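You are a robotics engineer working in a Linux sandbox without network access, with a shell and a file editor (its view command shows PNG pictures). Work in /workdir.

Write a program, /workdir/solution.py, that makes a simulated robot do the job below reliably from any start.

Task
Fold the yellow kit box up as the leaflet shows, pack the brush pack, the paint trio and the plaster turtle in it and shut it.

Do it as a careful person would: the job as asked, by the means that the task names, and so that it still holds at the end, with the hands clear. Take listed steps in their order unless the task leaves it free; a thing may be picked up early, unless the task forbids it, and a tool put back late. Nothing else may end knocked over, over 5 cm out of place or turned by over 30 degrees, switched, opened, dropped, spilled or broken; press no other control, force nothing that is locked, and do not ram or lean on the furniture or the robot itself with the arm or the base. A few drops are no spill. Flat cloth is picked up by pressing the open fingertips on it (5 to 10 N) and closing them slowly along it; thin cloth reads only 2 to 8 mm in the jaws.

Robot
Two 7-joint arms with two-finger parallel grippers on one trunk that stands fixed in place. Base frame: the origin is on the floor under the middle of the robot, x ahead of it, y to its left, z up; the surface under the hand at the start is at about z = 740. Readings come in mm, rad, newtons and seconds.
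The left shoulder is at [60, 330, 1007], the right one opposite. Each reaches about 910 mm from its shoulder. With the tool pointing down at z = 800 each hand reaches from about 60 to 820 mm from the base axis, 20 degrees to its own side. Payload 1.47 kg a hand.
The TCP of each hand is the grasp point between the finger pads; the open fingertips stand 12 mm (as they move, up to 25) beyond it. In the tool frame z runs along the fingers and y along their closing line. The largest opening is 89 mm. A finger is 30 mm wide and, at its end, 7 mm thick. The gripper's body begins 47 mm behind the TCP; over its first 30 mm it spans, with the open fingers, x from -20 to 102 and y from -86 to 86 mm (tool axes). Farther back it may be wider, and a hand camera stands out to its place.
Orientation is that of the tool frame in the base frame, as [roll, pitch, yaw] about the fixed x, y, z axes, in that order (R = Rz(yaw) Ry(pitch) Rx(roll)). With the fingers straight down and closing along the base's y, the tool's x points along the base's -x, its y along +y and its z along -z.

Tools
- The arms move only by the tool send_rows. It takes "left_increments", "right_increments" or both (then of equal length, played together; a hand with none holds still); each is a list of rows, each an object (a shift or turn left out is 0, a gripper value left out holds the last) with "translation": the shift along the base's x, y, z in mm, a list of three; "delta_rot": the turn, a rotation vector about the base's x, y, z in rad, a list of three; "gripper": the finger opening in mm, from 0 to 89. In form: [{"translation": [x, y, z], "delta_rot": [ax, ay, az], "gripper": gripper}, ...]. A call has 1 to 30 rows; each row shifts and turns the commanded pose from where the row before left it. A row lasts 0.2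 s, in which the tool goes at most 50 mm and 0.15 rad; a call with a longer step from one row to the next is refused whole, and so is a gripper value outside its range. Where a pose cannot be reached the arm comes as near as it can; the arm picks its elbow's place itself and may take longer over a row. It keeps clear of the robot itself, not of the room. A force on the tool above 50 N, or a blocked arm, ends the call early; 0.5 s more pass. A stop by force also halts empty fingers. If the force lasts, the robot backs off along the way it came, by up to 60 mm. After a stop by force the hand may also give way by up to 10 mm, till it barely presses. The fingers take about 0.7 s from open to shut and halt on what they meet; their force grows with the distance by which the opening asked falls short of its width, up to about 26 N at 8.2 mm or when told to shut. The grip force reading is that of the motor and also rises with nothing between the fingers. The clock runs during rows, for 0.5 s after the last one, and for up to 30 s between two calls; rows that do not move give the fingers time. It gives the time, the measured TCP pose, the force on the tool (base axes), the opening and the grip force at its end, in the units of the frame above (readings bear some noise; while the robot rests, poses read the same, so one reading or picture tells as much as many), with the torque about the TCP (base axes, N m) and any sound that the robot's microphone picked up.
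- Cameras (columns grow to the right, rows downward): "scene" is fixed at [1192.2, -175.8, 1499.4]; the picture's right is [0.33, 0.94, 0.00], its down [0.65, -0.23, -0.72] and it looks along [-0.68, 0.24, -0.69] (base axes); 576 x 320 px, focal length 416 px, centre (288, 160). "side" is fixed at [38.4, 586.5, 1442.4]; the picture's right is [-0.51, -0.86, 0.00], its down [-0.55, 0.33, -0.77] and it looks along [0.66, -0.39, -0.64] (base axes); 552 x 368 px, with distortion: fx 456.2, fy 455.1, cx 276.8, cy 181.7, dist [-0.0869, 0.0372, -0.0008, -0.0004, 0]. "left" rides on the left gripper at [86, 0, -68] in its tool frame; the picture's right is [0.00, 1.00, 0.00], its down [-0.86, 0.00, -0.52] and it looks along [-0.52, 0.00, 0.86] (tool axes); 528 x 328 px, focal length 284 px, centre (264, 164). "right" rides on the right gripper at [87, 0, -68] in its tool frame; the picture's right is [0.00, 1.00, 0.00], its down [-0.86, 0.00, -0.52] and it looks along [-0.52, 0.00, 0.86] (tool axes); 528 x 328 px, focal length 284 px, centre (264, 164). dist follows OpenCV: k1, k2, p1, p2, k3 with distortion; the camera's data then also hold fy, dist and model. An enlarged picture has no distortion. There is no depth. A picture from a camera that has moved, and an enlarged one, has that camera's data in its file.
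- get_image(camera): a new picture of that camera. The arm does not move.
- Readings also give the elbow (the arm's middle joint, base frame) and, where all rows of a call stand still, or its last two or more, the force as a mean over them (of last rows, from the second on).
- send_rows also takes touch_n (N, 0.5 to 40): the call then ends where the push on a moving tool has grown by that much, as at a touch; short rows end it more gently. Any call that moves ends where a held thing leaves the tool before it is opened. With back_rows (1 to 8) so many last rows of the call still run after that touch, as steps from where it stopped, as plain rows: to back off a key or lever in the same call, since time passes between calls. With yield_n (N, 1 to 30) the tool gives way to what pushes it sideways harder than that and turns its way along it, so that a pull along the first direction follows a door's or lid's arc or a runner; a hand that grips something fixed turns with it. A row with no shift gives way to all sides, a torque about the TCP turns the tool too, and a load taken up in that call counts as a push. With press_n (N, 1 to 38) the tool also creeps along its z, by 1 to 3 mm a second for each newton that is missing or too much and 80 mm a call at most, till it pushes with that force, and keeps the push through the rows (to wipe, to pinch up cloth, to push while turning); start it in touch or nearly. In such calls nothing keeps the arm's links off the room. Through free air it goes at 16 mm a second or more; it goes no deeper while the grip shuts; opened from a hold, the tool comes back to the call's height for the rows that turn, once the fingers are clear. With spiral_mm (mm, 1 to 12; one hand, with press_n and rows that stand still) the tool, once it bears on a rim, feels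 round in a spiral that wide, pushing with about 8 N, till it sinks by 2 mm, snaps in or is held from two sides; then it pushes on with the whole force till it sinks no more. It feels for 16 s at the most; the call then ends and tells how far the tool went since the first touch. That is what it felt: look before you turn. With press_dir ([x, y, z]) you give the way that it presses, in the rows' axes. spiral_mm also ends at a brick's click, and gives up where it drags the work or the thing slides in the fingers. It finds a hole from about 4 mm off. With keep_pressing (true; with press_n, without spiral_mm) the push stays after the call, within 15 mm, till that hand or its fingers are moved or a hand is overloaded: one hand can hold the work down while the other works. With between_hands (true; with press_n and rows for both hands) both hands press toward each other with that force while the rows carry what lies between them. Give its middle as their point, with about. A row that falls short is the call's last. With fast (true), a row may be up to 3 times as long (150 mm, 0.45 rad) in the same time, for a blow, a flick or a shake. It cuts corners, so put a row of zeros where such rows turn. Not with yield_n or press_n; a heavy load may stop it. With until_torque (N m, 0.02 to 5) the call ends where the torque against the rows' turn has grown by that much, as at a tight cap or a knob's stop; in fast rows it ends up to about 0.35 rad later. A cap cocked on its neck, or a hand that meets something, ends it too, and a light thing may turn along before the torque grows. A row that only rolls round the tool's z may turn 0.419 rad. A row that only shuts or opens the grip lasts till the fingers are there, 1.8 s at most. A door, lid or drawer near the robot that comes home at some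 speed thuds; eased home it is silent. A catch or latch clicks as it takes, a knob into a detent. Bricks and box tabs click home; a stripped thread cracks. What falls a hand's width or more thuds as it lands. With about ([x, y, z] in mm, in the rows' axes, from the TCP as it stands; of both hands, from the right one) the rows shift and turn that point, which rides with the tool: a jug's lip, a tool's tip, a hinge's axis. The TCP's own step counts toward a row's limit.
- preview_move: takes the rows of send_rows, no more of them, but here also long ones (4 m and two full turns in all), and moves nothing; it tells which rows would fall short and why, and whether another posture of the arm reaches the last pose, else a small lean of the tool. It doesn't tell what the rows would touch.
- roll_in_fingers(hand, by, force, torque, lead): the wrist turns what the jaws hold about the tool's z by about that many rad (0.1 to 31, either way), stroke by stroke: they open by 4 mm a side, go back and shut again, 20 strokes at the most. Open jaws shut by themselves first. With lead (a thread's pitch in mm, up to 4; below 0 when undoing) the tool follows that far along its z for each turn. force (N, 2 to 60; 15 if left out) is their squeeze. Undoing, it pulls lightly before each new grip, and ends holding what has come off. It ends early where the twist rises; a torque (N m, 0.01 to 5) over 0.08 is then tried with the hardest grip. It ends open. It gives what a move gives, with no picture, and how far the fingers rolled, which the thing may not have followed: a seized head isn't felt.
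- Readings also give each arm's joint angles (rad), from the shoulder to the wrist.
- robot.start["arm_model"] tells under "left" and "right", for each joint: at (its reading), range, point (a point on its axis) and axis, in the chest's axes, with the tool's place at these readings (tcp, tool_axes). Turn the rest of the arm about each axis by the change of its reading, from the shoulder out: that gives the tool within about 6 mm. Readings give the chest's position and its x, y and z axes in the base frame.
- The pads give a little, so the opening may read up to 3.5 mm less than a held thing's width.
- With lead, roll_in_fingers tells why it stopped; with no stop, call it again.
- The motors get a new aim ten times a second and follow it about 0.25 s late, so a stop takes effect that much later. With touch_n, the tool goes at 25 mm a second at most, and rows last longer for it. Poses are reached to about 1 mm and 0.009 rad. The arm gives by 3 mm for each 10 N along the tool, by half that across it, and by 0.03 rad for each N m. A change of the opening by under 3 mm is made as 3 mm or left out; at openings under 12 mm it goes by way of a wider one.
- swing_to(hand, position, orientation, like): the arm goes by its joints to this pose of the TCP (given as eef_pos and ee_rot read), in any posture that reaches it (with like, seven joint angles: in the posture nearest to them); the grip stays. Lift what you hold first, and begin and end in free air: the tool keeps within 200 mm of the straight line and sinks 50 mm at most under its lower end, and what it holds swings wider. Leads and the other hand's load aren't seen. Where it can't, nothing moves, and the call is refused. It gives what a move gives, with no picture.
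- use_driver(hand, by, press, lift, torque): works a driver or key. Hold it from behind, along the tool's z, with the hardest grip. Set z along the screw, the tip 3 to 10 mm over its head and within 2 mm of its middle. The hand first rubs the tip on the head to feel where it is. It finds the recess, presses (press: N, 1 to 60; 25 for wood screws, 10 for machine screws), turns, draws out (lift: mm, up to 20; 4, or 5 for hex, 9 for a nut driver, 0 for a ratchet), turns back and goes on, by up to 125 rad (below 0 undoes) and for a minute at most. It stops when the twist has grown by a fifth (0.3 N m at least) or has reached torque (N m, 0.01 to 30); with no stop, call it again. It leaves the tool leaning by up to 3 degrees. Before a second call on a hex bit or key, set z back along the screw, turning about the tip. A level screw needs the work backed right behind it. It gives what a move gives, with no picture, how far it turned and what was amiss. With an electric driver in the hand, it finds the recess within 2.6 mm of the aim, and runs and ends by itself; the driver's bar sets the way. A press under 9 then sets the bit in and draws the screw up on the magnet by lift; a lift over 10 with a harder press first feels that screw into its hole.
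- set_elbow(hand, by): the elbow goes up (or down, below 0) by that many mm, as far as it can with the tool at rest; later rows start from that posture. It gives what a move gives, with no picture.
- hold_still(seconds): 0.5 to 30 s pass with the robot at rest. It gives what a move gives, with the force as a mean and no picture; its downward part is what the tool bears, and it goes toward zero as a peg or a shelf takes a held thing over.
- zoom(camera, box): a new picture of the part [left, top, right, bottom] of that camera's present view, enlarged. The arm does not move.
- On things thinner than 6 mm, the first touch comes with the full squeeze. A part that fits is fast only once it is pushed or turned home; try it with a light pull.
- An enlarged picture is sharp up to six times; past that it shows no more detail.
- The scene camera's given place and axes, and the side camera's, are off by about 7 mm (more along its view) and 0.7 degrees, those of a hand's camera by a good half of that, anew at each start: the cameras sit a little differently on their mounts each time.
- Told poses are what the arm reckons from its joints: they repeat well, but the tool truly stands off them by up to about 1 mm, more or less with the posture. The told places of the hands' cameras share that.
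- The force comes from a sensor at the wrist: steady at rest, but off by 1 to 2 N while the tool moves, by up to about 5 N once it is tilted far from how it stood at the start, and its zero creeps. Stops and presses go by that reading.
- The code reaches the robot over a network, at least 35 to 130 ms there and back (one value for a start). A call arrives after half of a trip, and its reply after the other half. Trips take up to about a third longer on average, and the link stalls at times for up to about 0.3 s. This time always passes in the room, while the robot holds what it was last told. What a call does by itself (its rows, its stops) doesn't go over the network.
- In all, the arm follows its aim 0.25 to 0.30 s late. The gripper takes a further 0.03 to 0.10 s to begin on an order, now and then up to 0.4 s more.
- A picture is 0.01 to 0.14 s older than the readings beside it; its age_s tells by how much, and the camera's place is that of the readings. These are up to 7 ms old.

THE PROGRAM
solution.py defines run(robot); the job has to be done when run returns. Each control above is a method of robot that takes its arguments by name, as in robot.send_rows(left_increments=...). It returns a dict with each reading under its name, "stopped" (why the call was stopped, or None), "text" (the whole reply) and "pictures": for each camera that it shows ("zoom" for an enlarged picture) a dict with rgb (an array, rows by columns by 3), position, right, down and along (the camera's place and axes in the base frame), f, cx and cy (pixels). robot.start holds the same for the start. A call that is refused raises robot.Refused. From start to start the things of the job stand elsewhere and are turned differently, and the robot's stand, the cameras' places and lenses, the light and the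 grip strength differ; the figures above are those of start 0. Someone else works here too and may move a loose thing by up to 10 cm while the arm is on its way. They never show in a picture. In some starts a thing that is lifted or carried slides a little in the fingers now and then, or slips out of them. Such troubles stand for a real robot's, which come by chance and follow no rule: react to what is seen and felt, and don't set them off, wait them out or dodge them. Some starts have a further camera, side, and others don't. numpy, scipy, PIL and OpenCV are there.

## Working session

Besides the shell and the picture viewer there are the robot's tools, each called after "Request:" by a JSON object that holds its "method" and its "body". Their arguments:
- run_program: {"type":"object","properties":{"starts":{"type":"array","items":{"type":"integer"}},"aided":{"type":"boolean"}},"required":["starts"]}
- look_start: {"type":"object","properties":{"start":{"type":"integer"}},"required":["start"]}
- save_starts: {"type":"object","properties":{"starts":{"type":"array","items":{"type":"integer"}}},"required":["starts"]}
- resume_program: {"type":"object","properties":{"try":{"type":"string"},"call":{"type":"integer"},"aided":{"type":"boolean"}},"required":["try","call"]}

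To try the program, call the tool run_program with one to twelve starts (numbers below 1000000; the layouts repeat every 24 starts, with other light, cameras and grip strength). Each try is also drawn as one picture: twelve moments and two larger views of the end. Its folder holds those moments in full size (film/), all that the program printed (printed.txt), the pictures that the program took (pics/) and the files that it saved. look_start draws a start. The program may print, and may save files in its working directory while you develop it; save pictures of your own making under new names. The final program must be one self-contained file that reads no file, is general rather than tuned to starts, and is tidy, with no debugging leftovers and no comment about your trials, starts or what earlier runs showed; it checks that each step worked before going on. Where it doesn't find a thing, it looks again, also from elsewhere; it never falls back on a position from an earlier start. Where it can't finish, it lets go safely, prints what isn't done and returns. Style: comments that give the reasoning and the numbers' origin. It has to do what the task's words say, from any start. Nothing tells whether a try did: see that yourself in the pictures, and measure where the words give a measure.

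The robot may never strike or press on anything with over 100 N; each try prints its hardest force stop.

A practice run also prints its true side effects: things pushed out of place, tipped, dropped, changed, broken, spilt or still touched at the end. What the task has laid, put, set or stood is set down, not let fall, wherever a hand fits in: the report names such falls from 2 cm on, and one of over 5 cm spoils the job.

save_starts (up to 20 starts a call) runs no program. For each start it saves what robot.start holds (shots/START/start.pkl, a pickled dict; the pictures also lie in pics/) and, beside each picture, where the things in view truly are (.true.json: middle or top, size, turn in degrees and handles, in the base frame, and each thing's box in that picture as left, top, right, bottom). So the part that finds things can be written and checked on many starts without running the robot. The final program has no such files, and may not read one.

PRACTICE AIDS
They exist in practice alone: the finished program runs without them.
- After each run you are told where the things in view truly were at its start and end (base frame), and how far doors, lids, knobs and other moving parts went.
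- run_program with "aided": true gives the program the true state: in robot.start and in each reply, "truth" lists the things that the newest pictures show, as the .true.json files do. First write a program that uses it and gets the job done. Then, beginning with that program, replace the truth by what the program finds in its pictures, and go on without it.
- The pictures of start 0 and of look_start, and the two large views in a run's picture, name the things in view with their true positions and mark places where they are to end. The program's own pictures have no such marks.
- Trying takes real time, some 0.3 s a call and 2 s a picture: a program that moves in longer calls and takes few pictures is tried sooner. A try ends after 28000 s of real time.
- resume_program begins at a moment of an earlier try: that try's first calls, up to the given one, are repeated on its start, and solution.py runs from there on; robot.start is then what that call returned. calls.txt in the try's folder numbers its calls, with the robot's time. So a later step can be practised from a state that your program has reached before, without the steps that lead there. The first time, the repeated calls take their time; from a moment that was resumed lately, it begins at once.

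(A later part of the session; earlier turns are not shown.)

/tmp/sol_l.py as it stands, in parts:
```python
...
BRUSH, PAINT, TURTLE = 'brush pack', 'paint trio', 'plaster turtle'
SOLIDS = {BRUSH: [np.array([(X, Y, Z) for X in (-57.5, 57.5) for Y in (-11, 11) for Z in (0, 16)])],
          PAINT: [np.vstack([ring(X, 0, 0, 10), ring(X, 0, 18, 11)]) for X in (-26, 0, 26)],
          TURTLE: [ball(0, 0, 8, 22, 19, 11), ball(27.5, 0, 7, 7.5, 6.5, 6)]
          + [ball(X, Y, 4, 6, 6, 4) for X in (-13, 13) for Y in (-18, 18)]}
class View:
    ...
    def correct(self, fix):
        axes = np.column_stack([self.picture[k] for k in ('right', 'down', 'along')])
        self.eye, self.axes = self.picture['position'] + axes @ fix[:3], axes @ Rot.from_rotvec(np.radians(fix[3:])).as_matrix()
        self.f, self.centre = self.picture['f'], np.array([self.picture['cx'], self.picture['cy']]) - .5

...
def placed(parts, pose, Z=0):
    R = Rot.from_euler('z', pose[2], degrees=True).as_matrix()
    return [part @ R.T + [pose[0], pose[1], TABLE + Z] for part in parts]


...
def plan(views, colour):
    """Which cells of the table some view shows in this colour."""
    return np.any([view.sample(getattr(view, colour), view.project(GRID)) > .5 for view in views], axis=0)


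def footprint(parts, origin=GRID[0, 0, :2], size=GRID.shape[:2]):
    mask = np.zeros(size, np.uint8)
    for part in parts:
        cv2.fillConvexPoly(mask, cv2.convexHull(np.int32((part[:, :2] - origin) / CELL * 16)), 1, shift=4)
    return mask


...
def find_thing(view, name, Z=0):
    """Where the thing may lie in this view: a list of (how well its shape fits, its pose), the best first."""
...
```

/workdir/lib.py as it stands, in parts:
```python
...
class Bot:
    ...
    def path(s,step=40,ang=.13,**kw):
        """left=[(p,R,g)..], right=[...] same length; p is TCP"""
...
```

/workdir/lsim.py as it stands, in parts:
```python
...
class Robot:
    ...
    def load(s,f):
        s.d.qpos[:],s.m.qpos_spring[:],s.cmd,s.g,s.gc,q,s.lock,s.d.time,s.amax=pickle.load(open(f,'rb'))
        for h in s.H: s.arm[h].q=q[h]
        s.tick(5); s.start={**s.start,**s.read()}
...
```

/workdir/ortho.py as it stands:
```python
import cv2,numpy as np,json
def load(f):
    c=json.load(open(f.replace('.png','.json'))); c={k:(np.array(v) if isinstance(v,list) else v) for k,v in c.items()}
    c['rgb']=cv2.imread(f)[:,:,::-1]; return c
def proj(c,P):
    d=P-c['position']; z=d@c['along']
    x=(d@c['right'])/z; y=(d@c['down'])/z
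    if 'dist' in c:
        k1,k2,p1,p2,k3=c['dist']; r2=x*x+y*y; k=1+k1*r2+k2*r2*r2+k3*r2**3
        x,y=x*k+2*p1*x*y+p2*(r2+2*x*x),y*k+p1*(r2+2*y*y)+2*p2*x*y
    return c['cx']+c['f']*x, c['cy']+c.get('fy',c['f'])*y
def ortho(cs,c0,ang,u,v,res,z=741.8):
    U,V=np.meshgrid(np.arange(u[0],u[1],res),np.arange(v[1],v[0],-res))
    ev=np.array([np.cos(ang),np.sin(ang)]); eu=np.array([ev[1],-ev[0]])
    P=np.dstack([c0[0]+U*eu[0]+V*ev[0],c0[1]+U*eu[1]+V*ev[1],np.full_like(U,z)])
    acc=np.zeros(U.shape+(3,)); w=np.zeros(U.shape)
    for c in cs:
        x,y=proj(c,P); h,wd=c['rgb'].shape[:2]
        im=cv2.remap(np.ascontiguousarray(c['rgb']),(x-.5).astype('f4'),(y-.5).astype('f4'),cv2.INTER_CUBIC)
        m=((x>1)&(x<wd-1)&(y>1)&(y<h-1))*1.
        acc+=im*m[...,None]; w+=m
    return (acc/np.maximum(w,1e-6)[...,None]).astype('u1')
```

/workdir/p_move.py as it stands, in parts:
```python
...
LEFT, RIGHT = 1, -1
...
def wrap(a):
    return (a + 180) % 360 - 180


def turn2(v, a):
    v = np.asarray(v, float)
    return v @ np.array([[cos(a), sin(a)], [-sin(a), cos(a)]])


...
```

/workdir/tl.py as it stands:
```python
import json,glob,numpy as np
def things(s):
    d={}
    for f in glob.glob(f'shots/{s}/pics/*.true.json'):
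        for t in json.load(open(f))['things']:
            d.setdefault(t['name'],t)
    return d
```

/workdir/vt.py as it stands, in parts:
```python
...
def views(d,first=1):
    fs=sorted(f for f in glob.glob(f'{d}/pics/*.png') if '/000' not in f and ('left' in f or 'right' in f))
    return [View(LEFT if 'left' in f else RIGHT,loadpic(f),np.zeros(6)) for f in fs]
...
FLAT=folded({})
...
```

```bash
cd /workdir; for f in e12.py e20.py e17.py e22.py vt.py vt1.py lr.py t1.py pp.sh sheet.py; do echo "### $f"; cat $f; done
```

```text
### e12.py
def main(j,a):
    n0=j.note
    def note(*x):
        n0(*x)
        if x[0] in('back done','locked'): j.shot()
        if x[0]=='stood' and np.linalg.norm(x[1])<.7: raise Trouble('flat')
        if x[0]=='back done' and j.truth().get('back wall',{'now':90})['now']<70: raise Trouble('back')
        if x[0]=='lifting' and np.linalg.norm(x[1][:2])<2 and not hasattr(type(j.robot),'snap'): raise Trouble('pry')
    j.note=note
    j.locate()
    a.move(RIGHT,j.rest(RIGHT))
    j.back_wall(); j.locate(); j.pry_front()
    j.locate()
    j.long_walls(); j.locate()
    j.unhold(LEFT); a.move(LEFT,j.box.way(LEFT,0,170,110,30,(0,30))); j.locate(); j.hold_inside(LEFT)
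    if hasattr(type(j.robot),'snap'): j.robot.save('/tmp/s_ears.pkl')
    j.ears(RIGHT); j.locate()
    j.leave_inside(LEFT); a.move(RIGHT,j.box.way(RIGHT,0,170,110,30,(0,30))); j.locate(); j.hold_inside(RIGHT)
    j.ears(LEFT); j.locate()
    j.seat(LEFT); j.locate()
    if hasattr(type(j.robot),'snap'): j.robot.save('/tmp/s_side.pkl')
    j.side_wall(LEFT)
    j.locate(); j.leave_inside(RIGHT); a.move(LEFT,j.box.way(LEFT,20,110,110,60,(4,14))); j.locate(); j.hold_inside(LEFT); j.locate()
    j.side_wall(RIGHT)
    j.leave_inside(LEFT); a.move(RIGHT,j.rest(RIGHT)); j.note('end'); j.shot()
### e20.py
def item(j,n):
    t=j.truth().get(n) or j.truth(j.robot.get_image(camera='right' if n!='plaster turtle' else 'left'))[n]
    f=Frame(*t['centre'][:2],t['yaw'])
    if n=='plaster turtle': f.xy=f.out([-6,0])
    return f
def where(j):
    j.locate()
    for n in WIDTH:
        t=j.truth().get(n)
        if t and abs(t['centre'][1])<150: print('    ',n,j.box.into(t['centre'][:2]),t['centre'][2]-740,wrap(t['yaw']-j.box.yaw),t['tilt'])
def main(j,a):
    loc=hasattr(type(j.robot),'snap')
    j.locate()
    if loc: j.robot.eye=np.array([330,-300,100]); j.robot.at=[0,0,100]; j.robot.f=550
    for s in NAME: a.at[s][3]=0; a.resync(s)
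    P={n:item(j,n) for n in WIDTH}
    AZ=lambda s,f: s*((s*f.yaw+70)%180-70)
    n='brush pack'; j.pick(RIGHT,n,P[n],AZ(RIGHT,P[n])); j.put_in(RIGHT,n,25,-15,90,(-6,0)); where(j)
    n='paint trio'; j.pick(RIGHT,n,P[n],AZ(RIGHT,P[n]),8); j.put_in(RIGHT,n,-9,56,6,(10,-4)); where(j); a.move(RIGHT,j.rest(RIGHT))
    n='plaster turtle'; a.move(LEFT,ROOM.way(LEFT,560,300,150,-80,g=60)); j.pick(LEFT,n,P[n],-164 if not loc else 0,5); a.move(LEFT,ROOM.way(LEFT,560,300,45,-80,g=38),carrying=True); j.put_in(LEFT,n,-14,15,0,(12,0)); where(j)
    a.move(LEFT,j.box.way(LEFT,-10,60,230,0,(0,10),89)); j.robot.get_image(camera='left')
    a.move(LEFT,j.box.way(LEFT,20,20,150,0,(-10,5),89)); j.robot.get_image(camera='left')
### e17.py
def main(j,a):
    loc=hasattr(type(j.robot),'snap')
    j.locate()
    if loc: j.robot.eye=np.array([330,-300,100]); j.robot.at=[0,0,100]; j.robot.f=550
    for s in NAME: a.at[s][3]=0; a.resync(s)
    back=j.pinch_wing(LEFT)
    j.bend_tuck(RIGHT,-15,36); j.wait(3); j.leave_tuck(RIGHT)
    a.both({LEFT:back+[j.box.way(LEFT,-20,220,160,30,(0,50))],RIGHT:[a.at[RIGHT]]*3+[j.box.way(RIGHT,40,150,220,40,(10,15),30)]})
    j.locate(); back=j.hold_wall(RIGHT); j.wing(LEFT); a.move(RIGHT,*back)
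    j.locate(); back=j.hold_wall(LEFT); j.wing(RIGHT)
    if loc: j.locate()
    j.shut(RIGHT,back); a.move(RIGHT,j.rest(RIGHT)); j.wait(5); j.note('shut')
### e22.py
def main(j,a):
    import json
    r=j.robot; T={}
    def pic(s,tag):
        x=r.get_image(camera=NAME[s]); t=j.truth(x); T.update(t); LOG.append((tag,NAME[s],{k:v for k,v in t.items() if 'kit box ' not in k and k in('yellow kit box','brush pack','paint trio','plaster turtle','leaflet')}))
    LOG=[]
    T.update(j.truth(r.start))
    V=[(470,280,330,0,(-22,0)),(620,300,300,0,(-40,0)),(540,230,330,90,(0,-8))]
    for s in NAME: a.swing(s,ROOM.way(s,*V[0],89))
    for i,v in enumerate(V):
        if i: a.both({s:[ROOM.way(s,*v,89)] for s in NAME})
        for s in NAME: pic(s,'survey')
    b=T['yellow kit box']; j.box=Frame(*b['centre'][:2],wrap(b['yaw']-90)); m=j.box.out(MIDDLE)
    a.both({s:[ROOM.way(s,450,400,260,45,(0,10),89)] for s in NAME})
    for s in NAME:
        for Z,az in((170,75),(120,-20)):
            a.move(s,np.array([*(m+turn2([10,0],s*az)),TABLE+Z,s*az,-8,s*12,89,0])); pic(s,'near')
        a.move(s,ROOM.way(s,450,400,200,20,(0,10),89))
    for n in WIDTH:
        t=T[n]; s=LEFT if t['centre'][1]>0 else RIGHT; az=s*((s*t['yaw']+70)%180-70); p=np.array(t['centre'][:2]); out=p-SHOULDER[s]; far=np.linalg.norm(out)
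        a.move(s,np.array([*p,TABLE+90,az,*(-out/far*np.clip((far-660)/5,0,25)),89,0])); pic(s,n)
    json.dump(LOG,open('log.json','w'))
### vt.py
from lr import *
import glob,json,time,sys
from ortho import load as loadpic
from tl import things
globals().update(load('p_move.py','p_see.py'))
np.set_printoptions(precision=2,suppress=True,linewidth=200)
def views(d,first=1):
    fs=sorted(f for f in glob.glob(f'{d}/pics/*.png') if '/000' not in f and ('left' in f or 'right' in f))
    return [View(LEFT if 'left' in f else RIGHT,loadpic(f),np.zeros(6)) for f in fs]
def tpose(s):
    t=things(s%24); b=t['yellow kit box']; P=[];Q=[]
    return np.array([*b['centre'][:2],wrap(b['yaw']-90)])
FLAT=folded({})
def calib(V,pose):
    x,e,r=fit_edges(V,lambda x:placed(FLAT,x),np.r_[pose,np.zeros(12)],np.r_[30,30,10,[4,4,4,.4,.4,.4]*2],lambda x:{LEFT:x[3:9],RIGHT:x[9:]},(12,7,4,3))
    return x,e,r
### vt1.py
from vt import *
out={}
for d in sorted(glob.glob('runs/055*')):
    s=int(d.split('start')[1]); V=views(d); t0=time.time(); p=find_blank(V[:6]); t1=time.time(); T=tpose(s)
    x,e,r=calib(V[:10],p); x6,e6,_=calib(V[:6],p); out[s]=x
    print(s,np.array(p)-T,x[:3]-T,x[3:],f'n={len(r)} rms={2*r.std():.2f} t={t1-t0:.1f},{time.time()-t1:.1f}'); print('    survey only',x6-x)
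print(e,e6); pickle.dump(out,open('/tmp/cal.pkl','wb'))
### lr.py
import pickle,lsim,sys,importlib
def load(*parts):
    src=''.join(open(p).read() for p in parts); open('/tmp/sol_l.py','w').write(src); ns={}; exec(compile(src,'/tmp/sol_l.py','exec'),ns); return ns
PARK={'brush pack':(500,-400,0),'paint trio':(620,-400,0),'plaster turtle':(560,400,0)}
### t1.py
from lr import *
import sys
globals().update(load('p_move.py','p_fold.py','p_pack.py','dev.py',sys.argv[1]))
r=lsim.Robot(7,box=(618,0,2),items=PARK); r.eye=np.array([330,-330,250])
if len(sys.argv)>2: r.load(sys.argv[2])
else:
    j=Job(r)
    for s in NAME: j.arms.swing(s,j.rest(s))
    r.start={**r.start,**r.read()}
run(r); r.report(); pickle.dump(r.film,open('/tmp/film.pkl','wb'))
### pp.sh
#!/bin/bash
# print the log of the last run (or run $1) without the side wall angles
d=$( [ -n "$1" ] && ls -d runs/$1* | head -1 || ls -dt runs/* | head -1); sed -E 's/[LR][FB]e=[-0-9]+ //g; s/[LR][OTI]=[-0-9]+ //g' $d/printed.txt | grep -v '^   shot' | cut -c1-220
### sheet.py
import sys,glob,cv2,numpy as np,os
run=sorted(glob.glob('runs/*'),key=os.path.getmtime)[-1] if sys.argv[1]=='last' else glob.glob(f'runs/{sys.argv[1]}*')[0]
fs=[f for f in sorted(glob.glob(run+'/pics/*.png')) if not os.path.basename(f).startswith('000')]
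cols=int(sys.argv[2]) if len(sys.argv)>2 else 3
if len(sys.argv)>3: fs=eval('fs['+sys.argv[3]+']') if ':' in sys.argv[3] else [fs[int(i)] for i in sys.argv[3].split(',')]
W=int(sys.argv[4]) if len(sys.argv)>4 else 520
ims=[]
for f in fs:
    im=cv2.imread(f); im=cv2.resize(im,(W,int(W*.6)),interpolation=cv2.INTER_AREA); cv2.putText(im,os.path.basename(f)[:-4],(4,14),0,.5,(0,0,255),1); ims.append(im)
while len(ims)%cols: ims.append(ims[0]*0)
cv2.imwrite('v/a.png',np.vstack([np.hstack(ims[i:i+cols]) for i in range(0,len(ims),cols)])); print(run,len(fs))
```

View /workdir/start0/pics/000_scene.png

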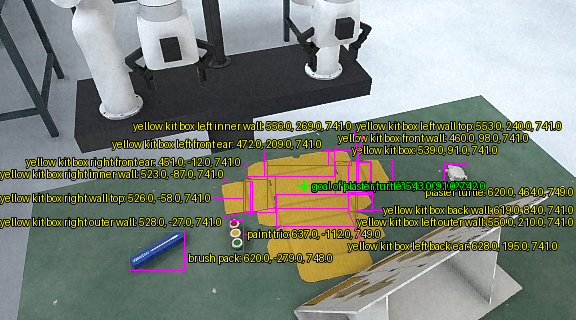

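```bash
cd /workdir && cat > vt2.py <<'E'
from vt import *
cal=pickle.load(open('/tmp/cal.pkl','rb')) if __import__('os').path.exists('/tmp/cal.pkl') else None
for d in sorted(glob.glob('runs/055*')):
    s=int(d.split('start')[1]); V=views(d); x=cal[s]; T=things(s%24)
    for v in V: v.correct({LEFT:x[3:9],RIGHT:x[9:]}[v.side])
    for k,n in enumerate(SOLIDS):
        t=T[n]; tp=np.array([*t['centre'][:2],t['yaw']])
        if n==TURTLE: tp[:2]+=turn2([-6,0],tp[2])
        out=[]
        t0=time.time()
        for i in list(range(6))+[10+k]:
            f=find_thing(V[i],n)
            for sc,p in f[:2]:
                e=p-tp; e[2]=wrap(e[2]) if n==TURTLE else wrap(2*e[2])/2; e[:2]=turn2(e[:2],-tp[2])
                out.append(f'{i}:{sc:.2f}({e[0]:.1f},{e[1]:.1f},{e[2]:.0f})')
        print(s,n[:5],f'{time.time()-t0:.1f}s',' '.join(out))
E
ls /tmp/cal.pkl && python3 vt2.py
```

```text
/tmp/cal.pkl
24 brush 0.2s 1:0.73(1.1,-0.4,0) 3:0.75(0.7,-0.7,0) 5:0.74(-0.6,1.1,0) 10:0.79(-1.2,-0.1,0)
24 paint 0.3s 1:0.57(-1.3,-1.5,0) 3:0.46(-0.9,-2.8,1) 5:0.55(-0.3,0.1,2) 11:0.68(-0.9,-1.0,0)
24 plast 0.4s 0:0.96(-1.9,1.3,1) 1:-0.08(-79.2,568.6,-166) 2:0.81(-4.0,1.2,-1) 12:0.96(-2.4,-0.9,0)
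25 brush 0.2s 1:0.68(-2.7,-0.8,0) 3:0.68(-2.4,0.5,1) 5:0.71(-2.2,0.1,2) 10:0.74(-1.6,0.2,0)
25 paint 0.3s 1:0.65(-1.1,-2.6,1) 3:0.69(-0.8,-2.2,0) 5:0.64(-0.4,-2.1,-1) 11:0.68(0.7,-0.1,0)
25 plast 1.1s 0:0.94(0.3,1.1,0) 1:0.01(444.3,-303.4,-110) 2:0.98(0.4,2.4,0) 2:0.82(-4.7,527.8,21) 3:1.00(687.2,-670.0,-147) 3:0.89(962.5,-369.3,-30) 4:0.96(-0.3,0.4,0) 4:0.26(445.2,-318.8,31) 5:0.07(444.2,-304.3,-110) 12:0.97(0.4,1.6,0)
29 brush 0.1s 3:0.73(-1.9,1.4,-1) 10:0.80(-1.0,2.2,0)
29 paint 0.2s 1:0.59(1.9,-1.1,0) 3:0.61(1.9,-0.9,-1) 11:0.66(1.3,-1.6,0)
29 plast 0.4s 2:0.84(-0.1,1.0,0) 4:0.81(-1.4,-1.2,1) 5:0.94(-2.4,-1.1,-2) 12:0.95(0.7,2.2,-1)
32 brush 0.1s 3:0.67(0.2,-0.1,0) 10:0.75(1.5,0.5,0)
32 paint 0.2s 1:0.56(0.8,0.8,0) 3:0.64(1.3,-0.4,0) 11:0.66(0.8,0.6,0)
32 plast 0.7s 0:0.93(-0.1,0.1,1) 1:0.01(431.4,-438.4,-70) 2:0.97(0.6,0.7,0) 4:0.95(0.0,0.4,1) 5:0.94(0.9,-0.1,-3) 12:0.98(1.1,1.0,0) 12:0.74(-148.6,-197.9,-142)
33 brush 0.2s 1:0.67(0.4,3.0,-3) 3:0.65(1.5,-0.1,-1) 5:0.67(2.7,0.6,0) 10:0.73(1.6,0.7,0)
33 paint 0.3s 3:0.70(-1.2,1.0,0) 5:0.66(-1.8,0.1,2) 11:0.67(3.5,-0.8,-1)
33 plast 0.8s 0:0.96(-2.1,-2.1,0) 2:0.97(-0.1,-0.4,1) 3:0.91(816.8,-511.0,142) 3:0.02(378.9,-254.5,-45) 4:0.97(-0.5,-2.3,-1) 4:0.28(401.9,-265.1,-99) 5:0.05(385.2,-250.0,-95) 12:0.98(-1.3,1.4,0)
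34 brush 0.1s 3:0.62(0.4,0.2,0) 5:0.65(2.4,0.4,0) 10:0.75(1.0,0.1,0)
34 paint 0.3s 1:0.49(-2.1,-1.5,0) 3:0.66(-2.5,-2.0,0) 5:0.75(-1.2,-1.3,-4) 11:0.69(-1.7,-0.6,0)
34 plast 0.6s 0:0.93(-0.7,-0.3,1) 2:0.91(-1.4,-0.3,1) 3:-0.10(-74.0,502.0,78) 4:0.89(-1.2,-1.1,1) 5:1.00(-1.7,2.3,-1) 12:0.95(-2.5,-1.2,0)
38 brush 0.2s 1:0.71(-1.3,1.6,0) 3:0.69(-1.4,1.4,0) 5:0.68(-1.4,0.6,0) 10:0.77(-0.7,0.5,0)
38 paint 0.4s 1:0.66(1.5,1.6,0) 3:0.67(2.4,1.7,0) 4:0.50(4.0,-8.1,18) 5:0.68(1.6,0.8,0) 11:0.66(0.9,1.3,0)
38 plast 0.8s 1:-0.11(-406.7,-455.5,24) 2:0.94(1.6,0.1,-1) 2:0.80(327.9,210.7,-54) 3:0.84(-671.2,-739.3,-124) 3:-0.10(-399.9,-454.6,162) 5:0.99(-414.0,66.2,-21) 5:-0.11(-406.2,-454.7,24) 12:0.94(1.5,0.8,0)
40 brush 0.3s 1:0.65(-0.6,-0.0,0) 3:0.66(0.6,-1.0,1) 4:0.55(-3.9,-4.4,3) 5:0.67(-1.1,-0.4,1) 10:0.72(-1.5,1.0,0)
40 paint 0.2s 1:0.66(0.5,0.9,-1) 5:0.68(1.6,0.5,0) 11:0.69(1.6,-0.3,0)
40 plast 1.1s 0:0.97(0.8,-0.9,0) 1:0.52(396.3,-180.1,135) 1:-0.06(298.9,-550.2,-45) 2:0.53(398.4,426.2,147) 3:0.86(718.6,-790.9,128) 4:0.98(1.4,-0.2,0) 5:-0.10(298.6,-548.9,-49) 12:0.95(2.2,-0.7,2) 12:0.93(-172.9,69.9,97)
42 brush 0.2s 1:0.70(-1.1,1.1,0) 3:0.71(-0.8,1.2,0) 4:0.53(6.1,1.9,1) 5:0.69(-0.9,1.8,-1) 10:0.78(-0.8,0.7,0)
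42 paint 0.3s 1:0.64(1.6,-1.1,0) 3:0.66(1.6,-1.2,0) 5:0.64(1.9,-2.0,0) 11:0.63(1.8,-1.0,0)
42 plast 0.8s 0:0.96(-0.5,1.4,0) 2:0.98(-2.3,2.5,1) 3:0.99(607.6,909.3,126) 3:0.85(140.4,667.6,-40) 5:0.60(158.5,650.4,160) 12:0.95(177.0,-12.6,-52) 12:0.91(-1.0,-0.2,1)
45 brush 0.2s 1:0.66(-2.3,0.2,-1) 3:0.68(0.2,0.1,1) 5:0.68(-1.6,-0.9,0) 10:0.74(-1.4,-0.2,0)
45 paint 0.2s 1:0.67(-0.9,-1.3,1) 5:0.68(1.0,-0.9,0) 11:0.69(0.6,-0.8,0)
45 plast 1.1s 0:0.98(-1.2,-2.0,0) 1:-0.07(-363.9,-368.8,-60) 3:0.79(-387.3,-894.2,-86) 4:0.96(-0.5,-1.2,-1) 4:0.91(-416.4,-221.1,38) 5:0.94(-4.1,-5.0,1) 5:0.52(-88.8,77.9,132) 12:1.00(-181.1,-0.8,46) 12:0.95(-0.4,-0.5,0)
46 brush 0.1s 1:0.63(0.9,0.6,-1) 3:0.65(1.3,0.3,-1) 10:0.73(1.4,-0.3,0)
46 paint 0.2s 1:0.66(1.0,0.4,0) 3:0.63(0.7,0.3,0) 5:0.66(1.0,0.7,-1) 11:0.65(0.6,-0.0,0)
46 plast 1.0s 0:0.89(-0.3,1.0,0) 2:0.91(-1.0,1.6,1) 3:0.91(281.5,945.0,63) 3:0.85(612.1,681.9,-62) 4:0.92(-0.5,0.7,0) 12:0.99(200.7,-0.6,-129) 12:0.90(-1.4,0.4,0)
47 brush 0.1s 3:0.69(0.8,-0.7,0) 10:0.78(-0.3,-0.4,0)
47 paint 0.2s 3:0.56(-1.0,-1.6,0) 5:0.48(-0.2,-1.0,1) 11:0.64(-2.9,-1.9,0)
47 plast 0.8s 0:0.95(-3.1,-1.8,-1) 2:0.97(-2.0,-2.6,-1) 3:0.78(-320.4,-1074.8,-11) 4:0.96(-2.2,-2.4,1) 5:-0.01(-182.7,-618.0,-141) 12:1.00(-180.6,91.3,-125) 12:0.92(-1.4,-1.2,-1)
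```

```bash
cd /workdir && python3 sheet.py 055_start40 3 0,1,2,3,4,5,10,11,12 500
```

```text
runs/055_start40 9
```

View /workdir/v/a.png

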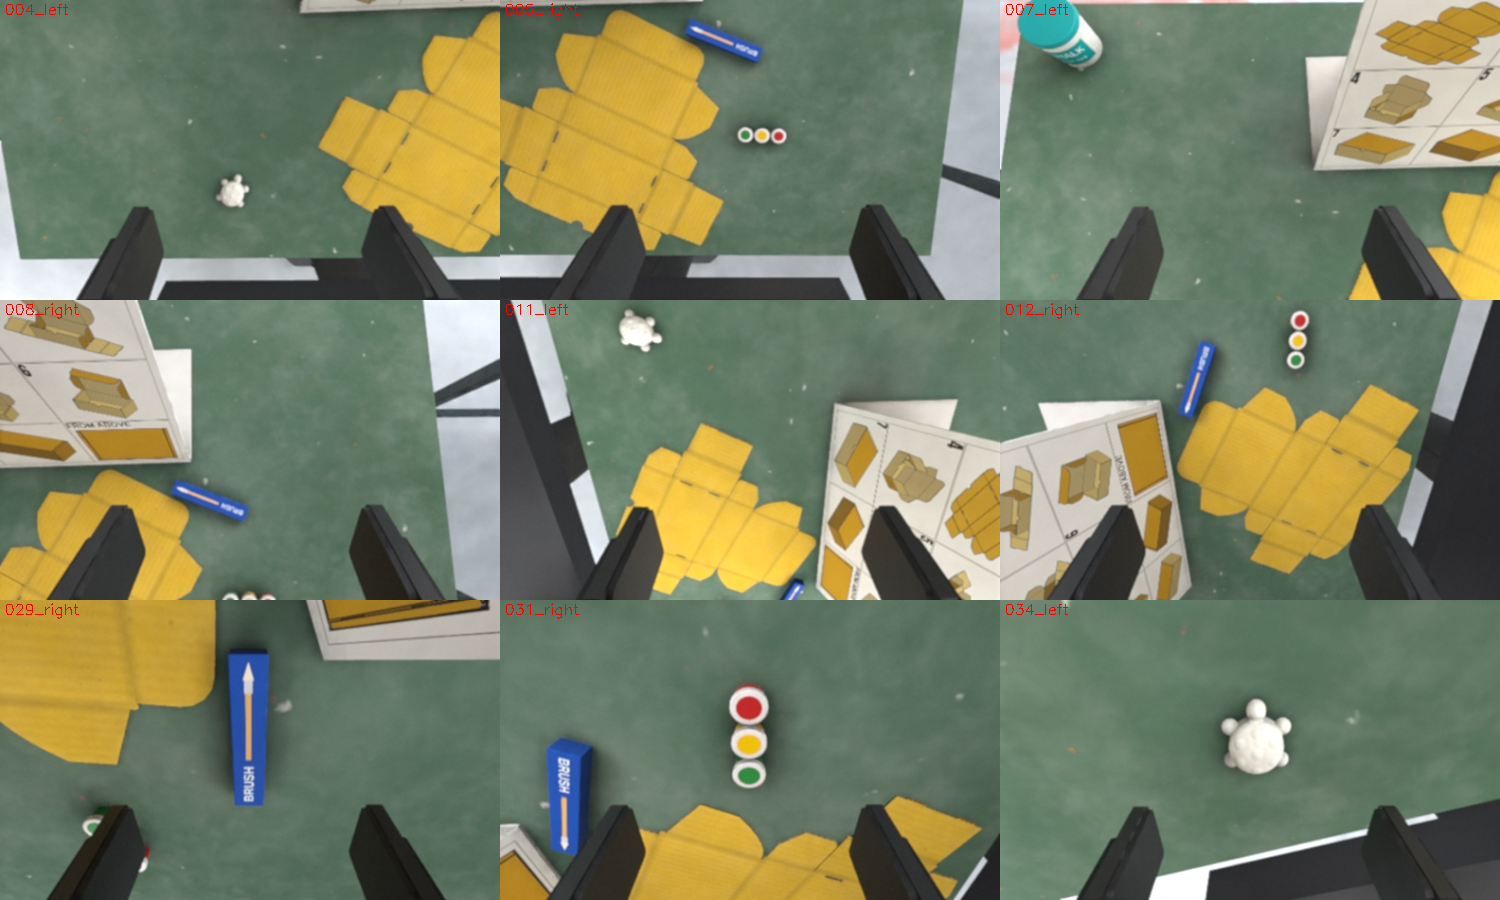

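```bash
cd /workdir && cat tl.py && python3 - <<'E'
from tl import things
E=[350,450,350,400,300,400,400,350,350,350,400,350,400,350,300,350,250,350,400,350,400,300,450,400]
for s in range(24):
    t=things(s); l=[v for k,v in t.items() if 'leaf' in k]
    print(s,E[s],[(v['name'],v.get('centre') or v.get('top'),v.get('size'),v.get('yaw'),v.get('tilt')) for v in l], [k for k in t if 'kit box' not in k] if s==0 else '')
E
grep -n "leaflet" lsim.py | head; cat lay.py
```

```text
import json,glob,numpy as np
def things(s):
    d={}
    for f in glob.glob(f'shots/{s}/pics/*.true.json'):
        for t in json.load(open(f))['things']:
            d.setdefault(t['name'],t)
    return d
0 350 [] ['brush pack', 'paint trio', 'plaster turtle']
1 450 [] 
2 350 [] 
3 400 [] 
4 300 [] 
5 400 [] 
6 400 [] 
7 350 [] 
8 350 [] 
9 350 [] 
10 400 [] 
11 350 [] 
12 400 [] 
13 350 [] 
14 300 [] 
15 350 [] 
16 250 [] 
17 350 [] 
18 400 [] 
19 350 [] 
20 400 [] 
21 300 [] 
22 450 [] 
23 400 [] 
64:    W+=f'<geom name="leaflet" type="box" pos="{f3((leaf+80,130,873))}" size=".002 .205 .145" euler="0 33 0" rgba=".7 .7 .7 1" {e}/>'
150:                if w[0] in s.H and len(w)==2 and (w[1][:3] not in('pad','pla','rib') or b in('leaflet','platform')):
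from tl import *
import cv2, lsim
E=[350,450,350,400,300,400,400,350,350,350,400,350,400,350,300,350,250,350,400,350,400,300,450,400]
ims=[]
def T(p): 
    p=np.asarray(p,float); return np.int32(np.c_[(600-p[:,1])/4,(1150-p[:,0])/4])
def rot(p,a): a=np.radians(a); return np.asarray(p,float)@np.array([[np.cos(a),np.sin(a)],[-np.sin(a),np.cos(a)]])
names=set()
for s in range(24):
    t=things(s); im=np.full((250,300,3),255,'u1'); names|={k for k in t if 'kit box' not in k}
    b=t['yellow kit box']
    for n,P in lsim.PAN.items(): cv2.fillPoly(im,[T(rot(P[4],b['yaw']-90)+b['centre'][:2])],(0,200,240) if n!='tuck flap' else (0,120,240))
    cv2.polylines(im,[T([(E[s],-600),(E[s],600)])],0,(0,128,0))
    o=[]
    for k,v in t.items():
        if 'kit box' in k: continue
        a,c=v['size'][0]/2,v['size'][1]/2
        cv2.polylines(im,[T(rot([(-a,-c),(a,-c),(a,c),(-a,c)],v['yaw'])+v['centre'][:2])],1,(200,0,0)); o.append(f"{k[:6]}({v['centre'][0]:.0f},{v['centre'][1]:.0f},{v['yaw']:.0f})")
        if k=='leaflet' and s==0: print(v)
    cv2.putText(im,str(s),(3,14),0,.5,(0,0,0)); cv2.rectangle(im,(0,0),(299,249),(0,0,0)); ims.append(im); print(s,E[s],b['centre'][:2],b['yaw']-90,*sorted(o))
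print(names)
cv2.imwrite('v/a.png',np.vstack([np.hstack(ims[i:i+6]) for i in range(0,24,6)]))
```

```bash
cd /workdir && cat > vt3.py <<'E'
from vt import *
cal=pickle.load(open('/tmp/cal.pkl','rb')); ims=[]
E=[350,450,350,400,300,400,400,350,350,350,400,350,400,350,300,350,250,350,400,350,400,300,450,400]
for d in sorted(glob.glob('runs/055*')):
    s=int(d.split('start')[1]); V=views(d); x=cal[s]
    for v in V: v.correct({LEFT:x[3:9],RIGHT:x[9:]}[v.side])
    t=plan(V[:6],'table'); y=plan(V[:6],'yellow'); w=plan(V[:6],'white')
    im=np.zeros(t.shape+(3,),'u1'); im[w]=(255,255,255); im[y]=(0,200,240); im[t]=(60,140,60)
    im[footprint(placed(FLAT,x[:3]))>0]//=2
    im=np.ascontiguousarray(im.transpose(1,0,2)[::-1,::-1]); cv2.putText(im,f'{s} e{E[s%24]}',(3,14),0,.5,(0,0,255)); ims.append(im)
    for X in range(200,1100,100): im[237-(X-150)//4,::6]=(255,0,255)
cv2.imwrite('v/a.png',np.vstack([np.hstack(ims[i:i+4]) for i in range(0,12,4)]))
E
python3 vt3.py
```

```text
(no output)
```

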